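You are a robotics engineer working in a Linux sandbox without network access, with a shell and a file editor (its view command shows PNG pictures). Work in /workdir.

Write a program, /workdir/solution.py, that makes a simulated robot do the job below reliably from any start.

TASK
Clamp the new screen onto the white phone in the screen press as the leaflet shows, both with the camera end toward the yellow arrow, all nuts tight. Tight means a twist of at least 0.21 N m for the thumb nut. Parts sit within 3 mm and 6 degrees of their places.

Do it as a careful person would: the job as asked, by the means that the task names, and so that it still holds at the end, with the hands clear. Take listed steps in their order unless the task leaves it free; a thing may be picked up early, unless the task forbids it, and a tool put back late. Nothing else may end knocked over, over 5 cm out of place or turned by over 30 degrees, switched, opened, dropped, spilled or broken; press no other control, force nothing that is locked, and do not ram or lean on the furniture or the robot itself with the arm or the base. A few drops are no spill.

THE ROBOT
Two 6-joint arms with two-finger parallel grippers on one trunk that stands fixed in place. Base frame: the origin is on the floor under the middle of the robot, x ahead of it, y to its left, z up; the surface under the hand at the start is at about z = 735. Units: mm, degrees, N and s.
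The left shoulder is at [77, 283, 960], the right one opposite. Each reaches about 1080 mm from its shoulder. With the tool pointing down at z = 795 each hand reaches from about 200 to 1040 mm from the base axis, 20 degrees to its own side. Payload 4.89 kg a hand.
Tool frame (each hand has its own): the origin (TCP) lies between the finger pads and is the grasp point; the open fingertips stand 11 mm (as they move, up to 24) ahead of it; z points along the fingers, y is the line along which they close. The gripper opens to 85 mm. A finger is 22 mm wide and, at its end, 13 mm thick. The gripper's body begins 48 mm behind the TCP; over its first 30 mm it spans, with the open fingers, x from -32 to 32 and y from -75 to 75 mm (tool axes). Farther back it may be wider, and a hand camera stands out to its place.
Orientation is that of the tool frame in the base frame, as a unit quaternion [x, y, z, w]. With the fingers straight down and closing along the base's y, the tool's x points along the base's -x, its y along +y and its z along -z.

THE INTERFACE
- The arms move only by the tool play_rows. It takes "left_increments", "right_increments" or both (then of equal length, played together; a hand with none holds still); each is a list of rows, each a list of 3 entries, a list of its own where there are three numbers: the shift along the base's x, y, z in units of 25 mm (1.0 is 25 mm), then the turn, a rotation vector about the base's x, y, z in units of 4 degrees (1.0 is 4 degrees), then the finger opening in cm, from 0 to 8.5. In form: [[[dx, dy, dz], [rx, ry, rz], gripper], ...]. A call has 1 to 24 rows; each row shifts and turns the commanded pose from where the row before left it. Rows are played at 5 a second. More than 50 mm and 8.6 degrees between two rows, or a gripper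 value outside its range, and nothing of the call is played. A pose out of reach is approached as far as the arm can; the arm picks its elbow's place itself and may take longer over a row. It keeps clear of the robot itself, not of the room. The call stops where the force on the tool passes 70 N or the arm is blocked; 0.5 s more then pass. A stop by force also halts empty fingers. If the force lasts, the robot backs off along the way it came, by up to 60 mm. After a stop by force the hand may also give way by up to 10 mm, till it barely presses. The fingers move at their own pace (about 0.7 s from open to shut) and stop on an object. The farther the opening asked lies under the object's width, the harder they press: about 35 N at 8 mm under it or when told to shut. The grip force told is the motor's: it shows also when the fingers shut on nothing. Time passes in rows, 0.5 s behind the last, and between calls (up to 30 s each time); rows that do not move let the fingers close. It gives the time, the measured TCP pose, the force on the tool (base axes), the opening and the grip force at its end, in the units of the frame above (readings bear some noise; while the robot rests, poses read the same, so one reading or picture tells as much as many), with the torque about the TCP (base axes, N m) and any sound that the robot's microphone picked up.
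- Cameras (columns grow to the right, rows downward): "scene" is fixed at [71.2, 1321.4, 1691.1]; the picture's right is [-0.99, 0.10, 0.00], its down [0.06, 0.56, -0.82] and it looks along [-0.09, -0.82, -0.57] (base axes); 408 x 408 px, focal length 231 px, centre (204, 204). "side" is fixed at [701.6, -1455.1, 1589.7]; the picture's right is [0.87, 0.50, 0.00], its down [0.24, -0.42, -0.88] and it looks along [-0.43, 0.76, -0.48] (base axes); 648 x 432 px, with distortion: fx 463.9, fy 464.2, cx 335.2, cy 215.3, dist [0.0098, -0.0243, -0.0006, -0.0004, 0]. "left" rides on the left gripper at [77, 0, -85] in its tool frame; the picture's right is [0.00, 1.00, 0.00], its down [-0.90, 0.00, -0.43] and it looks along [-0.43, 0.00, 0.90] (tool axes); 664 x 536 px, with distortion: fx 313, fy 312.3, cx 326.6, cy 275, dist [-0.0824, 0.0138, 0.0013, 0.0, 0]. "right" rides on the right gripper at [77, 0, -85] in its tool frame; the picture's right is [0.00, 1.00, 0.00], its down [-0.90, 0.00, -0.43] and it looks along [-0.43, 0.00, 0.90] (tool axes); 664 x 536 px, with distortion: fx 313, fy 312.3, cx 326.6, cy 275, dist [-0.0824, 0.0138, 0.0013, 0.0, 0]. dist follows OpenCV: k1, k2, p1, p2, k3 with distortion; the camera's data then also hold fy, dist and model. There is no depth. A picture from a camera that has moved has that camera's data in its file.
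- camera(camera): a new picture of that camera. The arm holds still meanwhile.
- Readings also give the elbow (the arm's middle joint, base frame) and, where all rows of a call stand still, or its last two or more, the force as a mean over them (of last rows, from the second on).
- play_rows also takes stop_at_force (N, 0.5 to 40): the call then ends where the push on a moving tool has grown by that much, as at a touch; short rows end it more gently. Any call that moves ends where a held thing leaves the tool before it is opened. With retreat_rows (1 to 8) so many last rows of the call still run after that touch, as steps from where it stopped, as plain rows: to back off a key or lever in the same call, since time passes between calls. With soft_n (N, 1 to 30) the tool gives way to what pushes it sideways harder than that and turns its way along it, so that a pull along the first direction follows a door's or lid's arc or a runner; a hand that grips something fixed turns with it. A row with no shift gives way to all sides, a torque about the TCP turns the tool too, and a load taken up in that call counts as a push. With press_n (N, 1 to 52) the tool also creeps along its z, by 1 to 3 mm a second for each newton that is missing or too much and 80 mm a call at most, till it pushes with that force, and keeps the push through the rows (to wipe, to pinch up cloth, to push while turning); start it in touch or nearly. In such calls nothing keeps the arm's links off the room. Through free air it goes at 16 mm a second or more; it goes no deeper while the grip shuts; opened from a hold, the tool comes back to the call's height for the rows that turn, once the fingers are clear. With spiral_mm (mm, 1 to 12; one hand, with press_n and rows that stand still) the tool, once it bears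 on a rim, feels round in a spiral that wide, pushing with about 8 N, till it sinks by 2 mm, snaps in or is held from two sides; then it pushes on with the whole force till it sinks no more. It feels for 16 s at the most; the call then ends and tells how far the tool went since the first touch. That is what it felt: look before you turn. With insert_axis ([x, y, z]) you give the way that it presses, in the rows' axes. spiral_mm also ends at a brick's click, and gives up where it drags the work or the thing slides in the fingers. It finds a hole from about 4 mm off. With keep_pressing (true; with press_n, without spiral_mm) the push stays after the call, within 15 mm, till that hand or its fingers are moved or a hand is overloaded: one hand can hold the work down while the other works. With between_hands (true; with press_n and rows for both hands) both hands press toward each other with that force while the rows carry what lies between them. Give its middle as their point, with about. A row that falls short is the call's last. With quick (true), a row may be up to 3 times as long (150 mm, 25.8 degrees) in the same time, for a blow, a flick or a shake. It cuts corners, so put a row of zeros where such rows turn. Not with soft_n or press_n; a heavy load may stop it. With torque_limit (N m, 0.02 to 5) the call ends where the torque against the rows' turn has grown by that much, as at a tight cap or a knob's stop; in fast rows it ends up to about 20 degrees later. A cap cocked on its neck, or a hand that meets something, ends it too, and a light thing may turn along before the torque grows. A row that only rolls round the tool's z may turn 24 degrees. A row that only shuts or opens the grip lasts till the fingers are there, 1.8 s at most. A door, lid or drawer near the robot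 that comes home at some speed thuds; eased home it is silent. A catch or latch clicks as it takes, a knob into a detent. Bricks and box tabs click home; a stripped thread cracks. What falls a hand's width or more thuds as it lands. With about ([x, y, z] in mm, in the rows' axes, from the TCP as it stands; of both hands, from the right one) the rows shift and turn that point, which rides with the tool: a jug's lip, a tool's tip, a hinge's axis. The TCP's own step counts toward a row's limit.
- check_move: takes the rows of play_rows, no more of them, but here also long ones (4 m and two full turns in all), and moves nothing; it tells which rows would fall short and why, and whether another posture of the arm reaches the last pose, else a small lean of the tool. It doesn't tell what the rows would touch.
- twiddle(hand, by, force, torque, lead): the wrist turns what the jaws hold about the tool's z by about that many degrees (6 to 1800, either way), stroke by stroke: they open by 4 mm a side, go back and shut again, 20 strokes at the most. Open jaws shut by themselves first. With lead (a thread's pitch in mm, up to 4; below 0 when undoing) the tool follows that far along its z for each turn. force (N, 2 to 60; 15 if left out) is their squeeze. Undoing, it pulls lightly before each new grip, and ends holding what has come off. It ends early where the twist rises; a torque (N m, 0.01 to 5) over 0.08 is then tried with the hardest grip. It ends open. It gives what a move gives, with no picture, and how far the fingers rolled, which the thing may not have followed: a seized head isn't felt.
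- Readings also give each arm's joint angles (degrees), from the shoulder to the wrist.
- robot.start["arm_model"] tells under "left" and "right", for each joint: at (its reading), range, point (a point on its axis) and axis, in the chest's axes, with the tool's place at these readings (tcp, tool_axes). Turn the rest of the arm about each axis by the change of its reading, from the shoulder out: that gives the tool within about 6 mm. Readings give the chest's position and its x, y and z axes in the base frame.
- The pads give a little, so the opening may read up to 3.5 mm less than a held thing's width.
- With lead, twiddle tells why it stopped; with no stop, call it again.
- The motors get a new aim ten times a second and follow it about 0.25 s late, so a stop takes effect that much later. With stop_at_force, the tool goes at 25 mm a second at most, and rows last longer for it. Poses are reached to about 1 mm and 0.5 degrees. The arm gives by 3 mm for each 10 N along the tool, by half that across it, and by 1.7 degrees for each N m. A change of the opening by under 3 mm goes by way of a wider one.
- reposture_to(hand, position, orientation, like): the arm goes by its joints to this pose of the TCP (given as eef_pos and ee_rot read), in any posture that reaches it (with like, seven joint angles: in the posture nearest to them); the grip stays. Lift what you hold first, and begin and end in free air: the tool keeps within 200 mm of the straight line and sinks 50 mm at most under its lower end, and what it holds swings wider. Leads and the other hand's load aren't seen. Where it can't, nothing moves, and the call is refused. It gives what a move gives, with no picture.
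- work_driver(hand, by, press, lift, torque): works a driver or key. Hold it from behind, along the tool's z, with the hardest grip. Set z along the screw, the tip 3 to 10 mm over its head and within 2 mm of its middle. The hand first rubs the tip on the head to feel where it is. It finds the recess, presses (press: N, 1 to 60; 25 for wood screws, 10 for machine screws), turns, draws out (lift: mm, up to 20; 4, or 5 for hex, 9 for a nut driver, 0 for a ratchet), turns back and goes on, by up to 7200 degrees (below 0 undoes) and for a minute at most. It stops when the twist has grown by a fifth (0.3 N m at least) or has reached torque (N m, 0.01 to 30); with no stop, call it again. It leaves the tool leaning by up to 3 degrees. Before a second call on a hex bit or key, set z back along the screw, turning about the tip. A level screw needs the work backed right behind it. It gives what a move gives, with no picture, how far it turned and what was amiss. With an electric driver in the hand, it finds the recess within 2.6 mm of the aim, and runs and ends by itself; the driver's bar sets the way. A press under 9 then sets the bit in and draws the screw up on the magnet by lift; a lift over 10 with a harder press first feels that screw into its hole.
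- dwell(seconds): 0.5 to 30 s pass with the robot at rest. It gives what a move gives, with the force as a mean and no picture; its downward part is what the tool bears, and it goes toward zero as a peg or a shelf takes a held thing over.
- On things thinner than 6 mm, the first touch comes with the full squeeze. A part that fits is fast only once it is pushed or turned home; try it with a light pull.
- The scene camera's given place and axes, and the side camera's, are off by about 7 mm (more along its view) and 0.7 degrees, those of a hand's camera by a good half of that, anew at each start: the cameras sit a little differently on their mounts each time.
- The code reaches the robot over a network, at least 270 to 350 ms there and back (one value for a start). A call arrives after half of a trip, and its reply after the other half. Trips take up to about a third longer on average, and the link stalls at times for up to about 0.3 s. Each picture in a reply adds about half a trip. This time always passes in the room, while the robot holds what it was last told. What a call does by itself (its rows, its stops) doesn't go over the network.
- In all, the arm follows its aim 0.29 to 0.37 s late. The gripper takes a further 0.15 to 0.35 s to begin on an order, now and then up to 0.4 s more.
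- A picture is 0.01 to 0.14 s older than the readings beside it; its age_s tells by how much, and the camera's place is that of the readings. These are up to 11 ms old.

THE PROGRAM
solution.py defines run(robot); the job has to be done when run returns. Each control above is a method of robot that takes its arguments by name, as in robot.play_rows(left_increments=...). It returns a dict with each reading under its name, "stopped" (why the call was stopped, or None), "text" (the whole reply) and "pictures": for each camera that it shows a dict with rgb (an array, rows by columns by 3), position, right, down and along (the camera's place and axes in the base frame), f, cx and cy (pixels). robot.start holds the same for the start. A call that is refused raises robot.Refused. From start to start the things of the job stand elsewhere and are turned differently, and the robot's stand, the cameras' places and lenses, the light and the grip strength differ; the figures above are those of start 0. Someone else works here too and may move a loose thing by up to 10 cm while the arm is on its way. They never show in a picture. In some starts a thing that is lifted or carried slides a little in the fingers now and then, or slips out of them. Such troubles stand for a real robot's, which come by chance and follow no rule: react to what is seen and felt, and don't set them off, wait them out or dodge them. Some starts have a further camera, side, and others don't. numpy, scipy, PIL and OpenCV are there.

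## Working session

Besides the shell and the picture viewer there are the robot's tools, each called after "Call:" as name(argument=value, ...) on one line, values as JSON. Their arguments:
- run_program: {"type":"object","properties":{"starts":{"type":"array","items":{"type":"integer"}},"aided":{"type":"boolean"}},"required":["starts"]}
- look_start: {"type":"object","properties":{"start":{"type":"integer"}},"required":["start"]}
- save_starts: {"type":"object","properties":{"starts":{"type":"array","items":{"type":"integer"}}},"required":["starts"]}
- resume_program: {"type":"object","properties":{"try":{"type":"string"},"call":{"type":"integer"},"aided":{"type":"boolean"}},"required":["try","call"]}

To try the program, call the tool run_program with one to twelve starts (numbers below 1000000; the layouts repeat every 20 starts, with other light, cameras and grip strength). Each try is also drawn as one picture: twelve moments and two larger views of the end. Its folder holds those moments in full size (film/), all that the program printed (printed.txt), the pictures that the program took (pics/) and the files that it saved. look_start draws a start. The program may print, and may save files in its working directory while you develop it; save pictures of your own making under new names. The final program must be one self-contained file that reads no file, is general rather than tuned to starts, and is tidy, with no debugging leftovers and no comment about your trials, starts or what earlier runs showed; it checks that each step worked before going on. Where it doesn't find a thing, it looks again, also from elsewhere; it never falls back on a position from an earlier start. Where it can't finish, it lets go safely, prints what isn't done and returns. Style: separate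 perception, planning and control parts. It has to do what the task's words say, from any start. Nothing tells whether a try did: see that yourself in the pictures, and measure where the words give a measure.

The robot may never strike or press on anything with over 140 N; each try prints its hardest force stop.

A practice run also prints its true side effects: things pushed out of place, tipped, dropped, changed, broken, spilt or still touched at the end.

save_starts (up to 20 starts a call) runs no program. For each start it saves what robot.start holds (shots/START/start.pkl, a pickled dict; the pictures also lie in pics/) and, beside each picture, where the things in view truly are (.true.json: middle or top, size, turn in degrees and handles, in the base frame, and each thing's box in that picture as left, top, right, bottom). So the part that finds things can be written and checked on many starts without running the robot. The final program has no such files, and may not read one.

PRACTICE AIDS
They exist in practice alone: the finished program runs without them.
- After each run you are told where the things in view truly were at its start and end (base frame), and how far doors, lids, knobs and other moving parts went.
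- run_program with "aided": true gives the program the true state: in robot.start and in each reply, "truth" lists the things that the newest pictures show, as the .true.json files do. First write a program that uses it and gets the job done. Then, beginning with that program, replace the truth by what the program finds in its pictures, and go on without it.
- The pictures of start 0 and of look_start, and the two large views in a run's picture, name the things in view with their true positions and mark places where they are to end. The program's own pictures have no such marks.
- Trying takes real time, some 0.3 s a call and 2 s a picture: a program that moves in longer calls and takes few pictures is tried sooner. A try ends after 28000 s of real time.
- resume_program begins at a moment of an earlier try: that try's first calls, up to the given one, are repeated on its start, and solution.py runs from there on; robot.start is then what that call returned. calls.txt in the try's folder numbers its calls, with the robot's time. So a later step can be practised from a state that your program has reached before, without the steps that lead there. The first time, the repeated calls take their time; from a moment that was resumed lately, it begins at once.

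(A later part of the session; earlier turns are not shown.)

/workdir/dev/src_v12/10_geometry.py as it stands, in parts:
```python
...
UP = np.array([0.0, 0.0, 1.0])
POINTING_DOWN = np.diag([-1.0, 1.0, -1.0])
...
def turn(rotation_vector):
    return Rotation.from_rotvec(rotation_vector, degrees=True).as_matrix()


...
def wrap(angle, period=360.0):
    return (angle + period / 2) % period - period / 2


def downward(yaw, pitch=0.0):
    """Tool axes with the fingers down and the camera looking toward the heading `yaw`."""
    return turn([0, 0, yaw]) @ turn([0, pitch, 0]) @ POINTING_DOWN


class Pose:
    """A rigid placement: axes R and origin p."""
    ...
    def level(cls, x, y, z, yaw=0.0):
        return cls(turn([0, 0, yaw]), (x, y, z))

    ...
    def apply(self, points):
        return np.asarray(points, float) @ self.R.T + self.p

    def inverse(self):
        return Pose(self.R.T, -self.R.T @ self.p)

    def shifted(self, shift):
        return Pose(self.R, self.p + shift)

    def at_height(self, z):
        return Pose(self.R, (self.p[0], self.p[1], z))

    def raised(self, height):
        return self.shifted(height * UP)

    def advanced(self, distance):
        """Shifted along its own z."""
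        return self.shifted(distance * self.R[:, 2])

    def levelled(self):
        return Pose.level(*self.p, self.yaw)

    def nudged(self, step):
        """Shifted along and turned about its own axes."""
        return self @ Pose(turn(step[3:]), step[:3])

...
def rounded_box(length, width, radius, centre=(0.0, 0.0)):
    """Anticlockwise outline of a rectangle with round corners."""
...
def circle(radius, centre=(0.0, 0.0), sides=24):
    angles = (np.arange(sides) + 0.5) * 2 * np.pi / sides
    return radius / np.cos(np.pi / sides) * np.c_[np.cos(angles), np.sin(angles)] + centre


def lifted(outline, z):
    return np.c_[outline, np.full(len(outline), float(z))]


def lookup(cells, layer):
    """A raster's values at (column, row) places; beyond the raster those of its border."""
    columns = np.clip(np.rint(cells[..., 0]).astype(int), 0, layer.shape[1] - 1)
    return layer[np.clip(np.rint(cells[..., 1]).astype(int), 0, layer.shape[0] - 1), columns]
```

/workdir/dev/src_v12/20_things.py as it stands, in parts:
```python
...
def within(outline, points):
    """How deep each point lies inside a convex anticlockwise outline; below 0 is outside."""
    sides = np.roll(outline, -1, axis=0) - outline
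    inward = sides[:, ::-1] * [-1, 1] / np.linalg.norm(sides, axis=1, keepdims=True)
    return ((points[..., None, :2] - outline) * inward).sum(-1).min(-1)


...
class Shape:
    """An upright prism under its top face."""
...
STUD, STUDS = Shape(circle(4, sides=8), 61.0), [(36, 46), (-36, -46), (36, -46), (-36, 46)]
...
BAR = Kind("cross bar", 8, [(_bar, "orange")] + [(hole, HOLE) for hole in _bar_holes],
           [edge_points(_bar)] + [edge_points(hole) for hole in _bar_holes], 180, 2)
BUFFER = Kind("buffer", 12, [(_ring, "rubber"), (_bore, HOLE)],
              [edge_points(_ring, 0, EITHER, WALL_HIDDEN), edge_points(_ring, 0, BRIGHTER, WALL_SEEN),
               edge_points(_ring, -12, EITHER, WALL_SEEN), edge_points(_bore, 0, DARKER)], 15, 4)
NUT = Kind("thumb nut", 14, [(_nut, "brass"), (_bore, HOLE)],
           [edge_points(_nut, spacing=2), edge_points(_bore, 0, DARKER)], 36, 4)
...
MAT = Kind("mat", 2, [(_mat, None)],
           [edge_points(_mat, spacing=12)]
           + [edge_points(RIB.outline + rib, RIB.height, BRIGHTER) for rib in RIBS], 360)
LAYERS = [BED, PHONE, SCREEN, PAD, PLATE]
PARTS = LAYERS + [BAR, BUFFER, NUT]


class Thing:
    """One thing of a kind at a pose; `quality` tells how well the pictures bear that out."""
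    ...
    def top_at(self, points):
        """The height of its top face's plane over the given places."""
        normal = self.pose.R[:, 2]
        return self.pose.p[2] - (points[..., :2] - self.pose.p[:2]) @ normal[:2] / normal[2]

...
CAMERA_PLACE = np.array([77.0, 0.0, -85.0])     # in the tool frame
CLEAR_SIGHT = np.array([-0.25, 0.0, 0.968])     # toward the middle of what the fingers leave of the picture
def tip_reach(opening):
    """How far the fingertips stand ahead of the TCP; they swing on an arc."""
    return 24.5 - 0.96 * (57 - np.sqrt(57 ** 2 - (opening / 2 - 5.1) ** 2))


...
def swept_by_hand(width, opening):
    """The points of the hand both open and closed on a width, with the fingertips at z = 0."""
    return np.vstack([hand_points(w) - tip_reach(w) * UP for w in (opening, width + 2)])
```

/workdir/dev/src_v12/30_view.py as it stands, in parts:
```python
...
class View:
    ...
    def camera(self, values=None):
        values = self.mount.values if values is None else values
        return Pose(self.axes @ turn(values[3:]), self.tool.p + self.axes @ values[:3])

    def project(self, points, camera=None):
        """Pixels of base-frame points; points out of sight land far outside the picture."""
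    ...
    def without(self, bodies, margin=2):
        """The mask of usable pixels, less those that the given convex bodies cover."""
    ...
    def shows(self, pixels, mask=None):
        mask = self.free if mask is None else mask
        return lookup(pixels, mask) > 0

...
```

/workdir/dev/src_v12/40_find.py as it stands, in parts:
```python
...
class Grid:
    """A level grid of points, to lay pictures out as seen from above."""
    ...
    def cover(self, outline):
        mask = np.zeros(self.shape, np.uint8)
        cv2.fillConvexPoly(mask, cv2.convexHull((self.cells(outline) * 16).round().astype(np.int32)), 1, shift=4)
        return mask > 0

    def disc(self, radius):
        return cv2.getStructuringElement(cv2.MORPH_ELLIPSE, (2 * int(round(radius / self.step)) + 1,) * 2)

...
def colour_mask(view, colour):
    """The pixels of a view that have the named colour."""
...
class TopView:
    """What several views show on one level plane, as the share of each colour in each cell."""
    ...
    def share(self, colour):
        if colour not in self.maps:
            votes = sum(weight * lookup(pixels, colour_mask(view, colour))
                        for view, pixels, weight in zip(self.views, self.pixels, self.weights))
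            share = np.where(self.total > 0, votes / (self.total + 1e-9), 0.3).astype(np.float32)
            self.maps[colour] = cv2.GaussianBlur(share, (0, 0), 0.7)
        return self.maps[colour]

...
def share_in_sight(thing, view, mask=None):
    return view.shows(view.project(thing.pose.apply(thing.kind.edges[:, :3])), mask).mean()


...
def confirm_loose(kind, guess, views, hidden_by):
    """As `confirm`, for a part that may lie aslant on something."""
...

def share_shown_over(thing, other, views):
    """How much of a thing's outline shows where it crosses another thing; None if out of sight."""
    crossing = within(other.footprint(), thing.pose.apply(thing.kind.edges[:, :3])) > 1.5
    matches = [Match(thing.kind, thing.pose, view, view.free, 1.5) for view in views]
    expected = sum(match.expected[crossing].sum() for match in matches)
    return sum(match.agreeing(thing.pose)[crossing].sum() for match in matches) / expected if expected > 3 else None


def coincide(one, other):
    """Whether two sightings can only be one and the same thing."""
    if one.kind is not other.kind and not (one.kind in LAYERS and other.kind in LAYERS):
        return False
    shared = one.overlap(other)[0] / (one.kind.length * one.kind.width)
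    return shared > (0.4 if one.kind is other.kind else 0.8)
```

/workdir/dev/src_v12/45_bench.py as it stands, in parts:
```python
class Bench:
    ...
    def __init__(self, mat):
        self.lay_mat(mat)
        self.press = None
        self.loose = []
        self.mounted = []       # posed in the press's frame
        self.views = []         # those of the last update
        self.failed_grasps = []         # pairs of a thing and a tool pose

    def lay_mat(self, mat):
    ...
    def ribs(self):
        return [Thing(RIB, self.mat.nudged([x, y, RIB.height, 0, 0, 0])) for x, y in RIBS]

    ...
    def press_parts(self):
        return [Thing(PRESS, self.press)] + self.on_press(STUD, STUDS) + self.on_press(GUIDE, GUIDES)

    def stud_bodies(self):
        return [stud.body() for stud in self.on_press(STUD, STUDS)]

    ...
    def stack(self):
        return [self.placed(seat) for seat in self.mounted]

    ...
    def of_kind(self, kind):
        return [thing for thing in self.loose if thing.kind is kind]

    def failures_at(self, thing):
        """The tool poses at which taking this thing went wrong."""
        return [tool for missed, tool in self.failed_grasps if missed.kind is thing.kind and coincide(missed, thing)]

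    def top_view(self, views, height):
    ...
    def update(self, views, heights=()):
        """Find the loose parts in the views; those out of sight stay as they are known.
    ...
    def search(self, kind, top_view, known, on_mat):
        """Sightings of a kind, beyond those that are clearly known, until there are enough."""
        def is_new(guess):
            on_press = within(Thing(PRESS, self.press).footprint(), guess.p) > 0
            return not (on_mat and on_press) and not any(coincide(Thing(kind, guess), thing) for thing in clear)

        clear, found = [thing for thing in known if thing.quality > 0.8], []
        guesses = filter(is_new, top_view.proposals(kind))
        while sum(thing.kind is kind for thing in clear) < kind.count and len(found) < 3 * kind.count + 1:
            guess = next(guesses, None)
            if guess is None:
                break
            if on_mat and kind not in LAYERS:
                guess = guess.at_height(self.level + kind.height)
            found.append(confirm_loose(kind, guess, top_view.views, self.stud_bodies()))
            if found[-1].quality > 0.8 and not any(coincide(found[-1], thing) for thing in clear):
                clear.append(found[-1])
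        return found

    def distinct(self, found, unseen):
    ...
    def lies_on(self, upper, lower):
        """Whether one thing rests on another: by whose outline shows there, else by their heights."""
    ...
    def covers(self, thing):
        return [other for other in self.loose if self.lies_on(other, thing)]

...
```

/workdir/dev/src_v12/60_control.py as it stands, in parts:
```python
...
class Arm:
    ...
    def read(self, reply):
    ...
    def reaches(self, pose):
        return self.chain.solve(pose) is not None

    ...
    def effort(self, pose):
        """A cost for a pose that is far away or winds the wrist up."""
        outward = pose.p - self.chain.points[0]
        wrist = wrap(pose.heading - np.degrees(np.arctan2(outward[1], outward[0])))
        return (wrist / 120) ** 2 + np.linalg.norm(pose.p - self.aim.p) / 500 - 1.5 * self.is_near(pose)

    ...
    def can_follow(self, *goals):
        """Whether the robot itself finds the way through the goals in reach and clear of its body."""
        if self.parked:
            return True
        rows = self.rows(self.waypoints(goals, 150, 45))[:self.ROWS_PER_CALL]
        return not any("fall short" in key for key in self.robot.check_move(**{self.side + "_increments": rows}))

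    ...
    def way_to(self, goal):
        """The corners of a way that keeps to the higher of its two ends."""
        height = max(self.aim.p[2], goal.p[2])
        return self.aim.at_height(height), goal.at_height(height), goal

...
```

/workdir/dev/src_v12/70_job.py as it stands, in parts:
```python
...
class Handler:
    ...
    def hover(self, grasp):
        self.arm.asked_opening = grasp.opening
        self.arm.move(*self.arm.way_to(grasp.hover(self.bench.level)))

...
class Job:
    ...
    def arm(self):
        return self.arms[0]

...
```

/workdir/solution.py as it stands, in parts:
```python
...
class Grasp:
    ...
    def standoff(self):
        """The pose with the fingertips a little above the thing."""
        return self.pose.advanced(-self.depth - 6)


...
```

```bash
cd /workdir/dev; python - <<'E'
import re
def sub(path,old,new,count=1):
    s=open(path).read();assert s.count(old)>=1,(path,old[:60]);assert count!=1 or s.count(old)==1,(path,old[:60],s.count(old));open(path,'w').write(s.replace(old,new))

# ---------------- things
sub('src/20_things.py','''PARTS = LAYERS + [BAR, BUFFER, NUT]
''','''PARTS = LAYERS + [BAR, BUFFER, NUT]
SOLIDS = {BUFFER: [BUFFER.body(Pose())],        # the convex pieces of the parts that can fall on their side
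          NUT: [Shape(_nut, 9).body(Pose()), Shape(circle(7.5), NUT.height).body(Pose())]}
''')

# ---------------- find
sub('src/40_find.py','''def share_shown_over(''','''def fit_silhouette(kind, place, views, hidden_by):
    """A round part that lies on its side near a place on the mat, in the pose that best covers
    all that is not blue there. Its quality is how little of the mat shows inside its outline."""
    grid, evidence, fits = Grid(Pose(p=place + 10 * UP), (70, 70), 1.0), [], []
    for view in views:
        pixels = view.project(grid.points)
        votes = np.where(lookup(pixels, colour_mask(view, "blue")), -1.0, 1.0)
        evidence.append(votes * view.shows(pixels, view.without(hidden_by, 1)))
    for tilt, yaw in itertools.product((90, 50), range(0, 360, 10)):
        pose = Pose(turn([0, 0, yaw]) @ turn([0, tilt, 0]))
        corners = pose.apply(np.vstack(SOLIDS[kind]))
        pose = pose.shifted(place - np.r_[corners.mean(0)[:2], corners[:, 2].min()])
        scores, most = np.zeros(grid.shape), 1.0
        for view, votes in zip(views, evidence):
            eye = view.camera().p
            rays = [pose.apply(solid) - eye for solid in SOLIDS[kind]]
            outline = np.any([grid.cover(eye + ray * (grid.frame.p[2] - eye[2]) / ray[:, 2:]) for ray in rays], axis=0)
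            scores += cv2.filter2D(votes, -1, outline.astype(float), borderType=cv2.BORDER_CONSTANT)
            most += np.abs(votes[outline]).sum()
        scores[np.linalg.norm(grid.points - grid.frame.p, axis=-1) > 9] = 0
        best = np.unravel_index(scores.argmax(), grid.shape)
        fits.append((scores[best], Thing(kind, pose.shifted(grid.points[best] - grid.frame.p), scores[best] / most)))
    return max(fits, key=lambda pair: pair[0])[1]


def share_shown_over(''')

# ---------------- bench
sub('src/45_bench.py','''        self.loose = []
''','''        self.loose = []
        self.fallen = []        # round parts that lie on their side
''')
sub('src/45_bench.py','''        self.failed_grasps = []         # pairs of a thing and a tool pose
''','''        self.failures = []      # pairs of a thing and the tool pose at which handling it went wrong
''')
sub('src/45_bench.py','''        """The tool poses at which taking this thing went wrong."""
        return [tool for missed, tool in self.failed_grasps if missed.kind is thing.kind and coincide(missed, thing)]
''','''        return [tool for missed, tool in self.failures
                if missed.kind is thing.kind and np.linalg.norm(missed.pose.p - thing.pose.p) < thing.kind.width / 2]
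''')
sub('src/45_bench.py','''            found.append(confirm_loose(kind, guess, top_view.views, self.stud_bodies()))
            if found[-1].quality > 0.8 and not any(coincide(found[-1], thing) for thing in clear):
                clear.append(found[-1])
        return found
''','''            seen = confirm_loose(kind, guess, top_view.views, self.stud_bodies())
            seen.quality *= any(share_in_sight(seen, view) > 0.6 for view in top_view.views)
            found.append(seen)
            if seen.quality > 0.8 and not any(coincide(seen, thing) for thing in clear):
                clear.append(seen)
        return found

    def find_fallen(self, kind):
        """Search the unexplained spots of the last views for a round part on its side."""
        hidden_by = [thing.body(1) for thing in self.loose + self.stack() + self.press_parts()]
        count, labels = cv2.connectedComponents(self.unexplained.astype(np.uint8))
        self.fallen = []
        for spot in (self.grid.points[labels == label] for label in range(1, count)):
            if 60 < len(spot) * self.grid.step ** 2 < 800:
                thing = fit_silhouette(kind, np.r_[spot.mean(0)[:2], self.level], self.views, hidden_by)
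                top_view = TopView(self.views, Pose(p=thing.body().mean(0)), (10, 10))
                if thing.quality > 0.7 and (top_view.share("brass").mean() > 0.2) == (kind is NUT):
                    self.fallen.append(thing)
''')
E
cat > src/50_plan.py <<'E'


# =============================================================================
# Planning: seats, viewpoints, grasps, pushes, free spots and paths
# =============================================================================

HOVER_HEIGHT = 122.0        # of the TCP over the mat; the empty hand clears the press there
CLUTTER_HEIGHT = 85.0       # allowed for whatever stands around the mat
PITCHES = (-15, 15, 30)     # a leaning tool reaches nearer to the trunk than an upright one


def seats():
    """The places of all parts in the press's frame, in the leaflet's order."""
    places = {BAR: [(36, 0, 90), (-36, 0, 90)], BUFFER: [(*stud, 0) for stud in STUDS]}
    places[NUT] = places[BUFFER]
    heights = np.cumsum([kind.height for kind in PARTS])
    return [Thing(kind, Pose.level(x, y, height, yaw))
            for kind, height in zip(PARTS, heights) for x, y, yaw in places.get(kind, [(0, 0, 0)])]


def alike_poses(thing):
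    """All poses in which the thing would look and fit the same."""
    return [thing.pose.nudged([0, 0, 0, 0, 0, angle]) for angle in range(0, 360, thing.kind.symmetry)]


def viewpoint(target, heading, pitch, distance):
    """The tool pose at which the clear part of the hand camera's picture is centred on a target."""
    axes = downward(heading, pitch)
    return Pose(axes, target - axes @ (distance * CLEAR_SIGHT + CAMERA_PLACE))


def survey_viewpoints(mat, round_number):
    """For each quarter of the mat a list of tool poses, the best first; later rounds look from elsewhere."""
    frame = Pose.level(*mat.p, wrap(mat.yaw, 180))
    shift = 25 * ((round_number + 1) % 3 - 1)
    return [[viewpoint(frame.apply([x + shift, y, 0]), heading + shift, pitch, 310)
             for pitch in (10, 0, -12, -24, 22) for heading in (0, 40, -40)]
            for x, y in [(-75, -125), (-75, 125), (110, 125), (110, -125)]]


def press_viewpoints(press):
    """Three lists of tool poses that look at the press from different sides."""
    return [[viewpoint(press.p + 10 * UP, heading + swing, pitch + lean, distance)
             for lean in (0, -12, 12) for swing in (0, 30, -30)]
            for heading, pitch, distance in [(-80, -20, 240), (0, 12, 220), (80, -20, 240)]]


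class Terrain:
    """How high everything on the bench stands, less the thing that is to be moved."""

    def __init__(self, bench, without=None):
        self.bench, self.grid = bench, bench.grid
        self.on_mat = self.grid.cover(MAT.body(bench.mat))
        self.heights = bench.level - MAT.height * ~self.on_mat
        for thing in bench.ribs() + bench.press_parts() + bench.stack() + bench.loose:
            if not (without and thing.kind is without.kind and coincide(thing, without)):
                cells = self.grid.cover(thing.body(0.8))
                tops = np.minimum(thing.top_at(self.grid.points[cells]), thing.body()[:, 2].max())
                if without and thing in bench.loose and bench.lies_on(without, thing):
                    tops = np.clip(without.top_at(self.grid.points[cells]) - without.kind.height, tops - 2, tops)
                self.heights[cells] = np.maximum(self.heights[cells], tops)
        clutter = cv2.dilate(bench.clutter.astype(np.uint8), self.grid.disc(6))
        self.depth_in_clutter = self.grid.step * cv2.distanceTransform(clutter, cv2.DIST_L2, 3)

    def room_under(self, points):
        return (points[:, 2] - lookup(self.grid.cells(points), self.heights)).min()

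    def intrusion(self, points):
        """How far points reach in among the things around the mat, whose heights are not known."""
        low = points[points[:, 2] < self.bench.level + CLUTTER_HEIGHT]
        return min(lookup(self.grid.cells(low), self.depth_in_clutter).max(initial=0), 25.0)

    def share_on_unexplained(self, points):
        strange = lookup(self.grid.cells(points[points[:, 2] < self.bench.level + 15]), self.bench.unexplained)
        return strange.sum() / max(len(strange), 1)

    def highest_near(self, point, radius):
        near = np.linalg.norm(self.grid.points[..., :2] - point[:2], axis=-1) < radius
        return self.heights[near].max(initial=self.bench.level + CLUTTER_HEIGHT * self.bench.clutter[near].any())

    def resting_pose(self, thing):
        """The thing's pose without the slight slant, or the slight gap under it, that measuring leaves."""
        pose = thing.pose if thing.pose.tilt > 2.5 else thing.pose.levelled()
        cells = self.grid.cover(thing.body())
        underside = Thing(thing.kind, pose).top_at(self.grid.points[cells]) - thing.kind.height
        gap = (underside - self.heights[cells]).min(initial=np.inf)
        return pose.raised(-gap) if 0 < gap < 3 else pose

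    def clears_hand(self, pose, kind):
        """Whether the hand behind the fingertips, holding a part and then letting go, touches nothing."""
        hand = swept_by_hand(kind.width, kind.width + 9)
        return self.room_under(pose.advanced(tip_reach(kind.width)).apply(hand[hand[:, 2] < -12])) > 0

    @functools.cached_property
    def crowding(self):
        """From 0 to 1, how unfit each cell is for a thing to lie on: taken, or too near the trunk."""
        bench, (x, y, _) = self.bench, np.moveaxis(self.grid.points, -1, 0)
        taken = 1.0 * ((self.heights > bench.level + 1) | bench.unexplained | ~self.on_mat)
        for rib in bench.ribs():
            taken[self.grid.cover(rib.body(1))] *= 0.5
        return np.maximum(taken, np.clip((np.maximum(280, 180 + 0.6 * np.abs(y)) - x) / 100, 0, 1))


class Approach:
    """One way to put the fingertips down beside a thing. `top` is an upright tool frame where they pass the
    height of its top face; the tool leans by `pitch` about their lower corner. They go down at `opening`
    and then close to `width`; depths are those of the closed fingertips."""

    def __init__(self, thing, top, pitch, width, opening):
        self.thing, self.top, self.width, self.opening = thing, top, width, opening
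        self.lean = Pose(turn([0, pitch, 0])) @ Pose(p=(8 * np.sign(pitch), 0, -tip_reach(width)))
        self.swing = (tip_reach(width) - tip_reach(opening)) * np.cos(np.radians(pitch))
        self.cost = 0.1 * abs(pitch)
        self.way = np.zeros(3)      # of the fingers once they are down

    def at_depth(self, depth):
        return self.top.advanced(depth) @ self.lean

    def depth_at(self, tool):
        return (self.top.inverse() @ tool @ self.lean.inverse()).p[2]

    def hand_at(self, depth):
        return self.at_depth(depth).advanced(tip_reach(self.width)).apply(swept_by_hand(self.width, self.opening))

    def sink(self, wanted, terrain):
        """Settle on the depth, as near to the wanted one as there is room for, and count the risks."""
        shares = np.linspace(0, 1, int(np.linalg.norm(self.way) / 10) + 1)
        hand = np.vstack([self.hand_at(wanted) + share * self.way for share in shares])
        self.depth = wanted + min(0.0, terrain.room_under(hand) - 0.3)
        self.holds = self.depth > min(0.5 * self.thing.kind.height, 4.5)
        self.pose, self.standoff = self.at_depth(self.depth), self.at_depth(-6)
        rise = max(terrain.bench.level + HOVER_HEIGHT, self.thing.pose.p[2] + 60) - self.pose.p[2]
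        self.hover = self.pose.advanced(rise / self.pose.R[2, 2])
        self.failures = terrain.bench.failures_at(self.thing)
        repeats = sum(np.linalg.norm(self.pose.p - tried.p) < 7 and abs(wrap(self.pose.yaw - tried.yaw, 180)) < 20
                      for tried in self.failures)
        self.cost += (15 * max(0.0, 0.85 - self.thing.quality) + 4 * repeats + 12 * terrain.share_on_unexplained(hand)
                      + (0.25 + 0.75 * len(self.failures)) * terrain.intrusion(hand))

    def course(self):
        """The poses that follow the hover, and one a little beyond them toward the trunk, as a margin."""
        return (self.standoff.at_height(self.hover.p[2]), self.pose.shifted((-8, 0, -8)), self.pose.shifted(self.way))


class Grasp(Approach):
    """Taking a thing from above, with the tool turned by `angle`, shifted along the thing by `offset`,
    rolled against it by `roll`, and with the open fingers `gap` away from its sides."""

    GAP_COSTS = {6.0: 0.0, 4.0: 1.5, 2.5: 4.0, 1.5: 10.0}

    def __init__(self, thing, face, terrain, angle, offset, roll, pitch, gap):
        kind, self.face = thing.kind, face
        middle = face.nudged([offset, 0, -kind.height / 2, roll, 0, 0])
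        lower_edge = kind.height / 2 - kind.width / 2 * np.sin(np.radians(abs(roll)))
        top = middle.nudged([0, 0, lower_edge, 0, 0, angle]) @ Pose(POINTING_DOWN)
        super().__init__(thing, top, pitch, kind.width, kind.width + 2 * gap)
        self.sink(max(kind.height - 0.5, 3.5), terrain)
        self.suits_press = not pitch and abs(offset) <= (12 if kind in LAYERS else 36)     # clear of the studs
        self.cost += (10 * (1 - min(self.depth, kind.height) / kind.height) + self.GAP_COSTS[gap]
                      + 0.1 * abs(offset) + 0.3 * abs(roll) + 3 * len(self.failures))

    def held(self):
        """The thing as it will sit in the tool's frame."""
        return Thing(self.thing.kind, self.pose.inverse() @ self.face)


class Push(Approach):
    """Shoving a thing along `way` with the shut fingers, which reach `depth` below `height` behind it."""

    def __init__(self, thing, terrain, way, height, depth, heading, pitch):
        body, ahead = thing.body(), way / np.linalg.norm(way)
        super().__init__(thing, Pose(downward(heading), (*body.mean(0)[:2], height)), pitch, 0.0, 0.0)
        hand = self.hand_at(depth)
        overlap = (hand[hand[:, 2] < body[:, 2].max() + 2] @ ahead).max() - (body @ ahead).min()
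        self.top, self.way = self.top.shifted(-(overlap + 4) * ahead), way + 4 * ahead
        self.sink(depth, terrain)


def grasps_of(thing, bench, awkward=False):
    """The grasps of a thing that leave its neighbours alone; if asked for, also leaning and far-out ones."""
    terrain, kind = Terrain(bench, thing), thing.kind
    face, slant = terrain.resting_pose(thing), np.degrees(np.arcsin(thing.pose.R[2, 1]))
    rolls = [0.0] + (np.clip([-slant / 2, -slant], -15, 15).tolist() if kind in LAYERS and abs(slant) > 2.5 else [])
    near, far = ([0], [0]) if kind.is_round else (range(-36, 37, 4), range(-48, 49, 8))
    stances = set(itertools.product(near, rolls, [0]))
    if awkward:
        stances.update(itertools.product(far, [0], PITCHES))
        stances.update(itertools.product(far, rolls + [-12, -6, 6, 12] * (not kind.is_round), [0]))
    grasps = []
    for angle, stance in itertools.product(range(0, 360, min(kind.symmetry, 180)), sorted(stances)):
        options = [Grasp(thing, face, terrain, angle, *stance, gap) for gap in Grasp.GAP_COSTS]
        grasps += sorted((grasp for grasp in options if grasp.holds), key=lambda grasp: grasp.cost)[:1]
    return grasps


def pushes_along(way, thing, terrain, height, depth):
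    bearing = np.degrees(np.arctan2(way[1], way[0]))
    pushes = [Push(thing, terrain, way, height, depth, bearing + angle, pitch)
              for angle in (0, 90, 180, 270) for pitch in (0, *PITCHES)]
    return [push for push in pushes if push.holds]


def pushes_of(thing, bench):
    """The shoves that slide a clearly seen thing over the mat, the cheaper the more room it has afterward."""
    kind, terrain, pushes = thing.kind, Terrain(bench, thing), []
    face = Thing(kind, terrain.resting_pose(thing))
    for angle, distance in itertools.product(range(0, 360, 45 if kind.is_round else 90), (35, 60)):
        ahead = turn([0, 0, thing.pose.yaw + angle])[:, 0]
        way, corners = distance * ahead, thing.body()
        if thing.quality > 0.8 and within(MAT.body(bench.mat)[:4, :2], thing.pose.p + way) > 30:
            passed = terrain.crowding[bench.grid.cover(np.vstack([corners, corners + way]))].mean()
            around = terrain.crowding[bench.grid.cover(thing.body(15) + way)].mean()
            rear = thing.pose.p + ahead * ((corners - thing.pose.p) @ ahead).min()
            for push in pushes_along(way, thing, terrain, face.top_at(rear), max(kind.height - 1, 3.5)):
                push.cost += 6 + 15 * (passed + around)
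                pushes.append(push)
    return pushes


def topplings_of(thing, bench):
    """The shoves at its highest part that tip a fallen thing upright: a nut onto its collar."""
    axis = thing.pose.R[:, 2] * [1, 1, 0]
    top, terrain = thing.body()[:, 2].max(), Terrain(bench)
    return [push for side in ((-1,) if thing.kind is NUT else (-1, 1))
            for push in pushes_along(24 * side * axis / np.linalg.norm(axis), thing, terrain, top, 7.0)]


def laid_flat(held):
    """A held thing's pose in the tool frame once it is let go and its sideways slant has fallen flat."""
    normal = held.pose.R[:, 2]
    roll = np.arctan2(normal[1], -normal[2])
    middle = held.pose.advanced(-held.kind.height / 2).p + held.kind.width / 2 * abs(np.sin(roll)) * UP
    return Pose(turn([-np.degrees(roll), 0, 0]) @ held.pose.R, middle).advanced(held.kind.height / 2)


def tool_poses_for(held, place):
    """The tool poses that put a held thing in a place."""
    return [pose @ laid_flat(held).inverse() for pose in alike_poses(place)]


def cheapest(options, arm):
    """Of options (added cost, approach, seat or None) the best approach that the arm can make, with its seat."""
    def is_refused(pose):
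        return any(np.linalg.norm(pose.p - other.p) < 12 and abs(wrap(pose.yaw - other.yaw)) < 20
                   and np.linalg.norm(pose.R[:, 2] - other.R[:, 2]) < 0.07 for other in refused)

    def gets_to(seat, grasp):
        return any(arm.reaches(goal) and arm.reaches(goal.raised(70)) for goal in tool_poses_for(grasp.held(), seat))

    refused = []
    for _, plan, seat in sorted(options, key=lambda option: option[0] + option[1].cost + arm.effort(option[1].hover)):
        if not is_refused(plan.pose) and arm.reaches(plan.pose) and (seat is None or gets_to(seat, plan)):
            if arm.can_follow(*arm.way_to(plan.hover), *plan.course()):
                return plan, seat
            refused.append(plan.pose)
    return None, None


def uppermost(thing, bench):
    """The thing itself, or what lies on top of it."""
    things = [thing]
    for _ in range(3):
        things = [upper for lower in things for upper in bench.covers(lower) or [lower]]
    return things


def obstacles_to(kind, bench):
    """What might be moved so that a part of the kind can be taken, each with the cost of that detour."""
    def strange_area_around(thing):
        return bench.unexplained[bench.grid.cover(thing.body(20))].sum()

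    def crowds(other):
        return max(part.overlap(other, 25)[0] for part in parts)

    parts = bench.of_kind(kind)
    if parts:
        neighbours = sorted(filter(crowds, bench.loose), key=crowds, reverse=True)
        ranked = [(8, part) for part in parts] + list(zip(itertools.count(14), neighbours))
    else:
        layers = sorted((thing for thing in bench.loose if thing.kind in LAYERS), key=strange_area_around, reverse=True)
        ranked = list(zip(itertools.count(8, 8), layers))
    return {upper: detour for detour, thing in ranked[::-1] for upper in uppermost(thing, bench)}


def next_move(seat, arm, bench, moved):
    """The best grasp of a part for the seat, and that seat; else a way to shift the part or something in
    its way, and None. `moved` lists the kinds that were shifted for this seat already."""
    parts = bench.of_kind(seat.kind)
    options = [(0, grasp, seat) for part in parts if not bench.covers(part)
               for grasp in grasps_of(part, bench) if grasp.suits_press]
    easy = cheapest([option for option in options if option[1].cost < 9], arm)
    if easy[0]:
        return easy
    options = [option for option in options if option[1].cost >= 9]
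    for thing, detour in obstacles_to(seat.kind, bench).items():
        repeats = moved.count(thing.kind)
        if repeats < thing.kind.count + 2 * bool(parts):
            plans = grasps_of(thing, bench, awkward=True) + pushes_of(thing, bench)
            options += [(detour + 3 * repeats, plan, None) for plan in plans]
    options += [(0, push, None) for thing in bench.fallen for push in topplings_of(thing, bench)]
    return cheapest(options, arm)


def free_spots(kind, origin, terrain):
    """Places on the mat with room for a thing and the fingers, away from where it lay; best first."""
    bench, grid = terrain.bench, terrain.grid
    crowding = np.maximum(terrain.crowding, grid.cover(kind.body(origin, 5)))
    way = np.linalg.norm(grid.points[..., :2] - (origin.p[:2] + bench.mat.p[:2]) / 2, axis=-1)
    window, spots = Grid(grid.frame, (180, 180), grid.step), []
    for yaw in range(0, 180, 45 if kind.is_round else 15):
        frame = grid.frame.nudged([0, 0, 0, 0, 0, yaw])
        fingers = frame.apply(lifted(rounded_box(40, kind.width + 50, 0), 0))
        cost = cv2.filter2D(crowding, -1, window.cover(kind.body(frame, 6)) + 0.3 * window.cover(fingers)) + 0.1 * way
        best = np.unravel_index(cost.argmin(), cost.shape)
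        spots.append((cost[best], Pose(frame.R, (*grid.points[best][:2], bench.level + kind.height))))
    return [pose for _, pose in sorted(spots, key=lambda pair: pair[0])]


def carrying_path(straight, hang, terrain):
    """A straight path raised in one arch over all that stands near it; `hang` is the load's reach below the TCP."""
    heights = np.array([terrain.highest_near(pose.p, 95) + hang + 10 for pose in straight])
    heights[[0, -1]] = np.maximum(heights[[0, -1]], [straight[0].p[2], straight[-1].p[2]])
    heights = np.minimum(np.maximum.accumulate(heights), np.maximum.accumulate(heights[::-1])[::-1])
    for k in range(len(heights) - 2, 0, -1):
        heights[k] = max(heights[k], heights[k + 1] - 15)
    return [pose.at_height(height) for pose, height in zip(straight, heights)]
E
```

```text
(no output)
```

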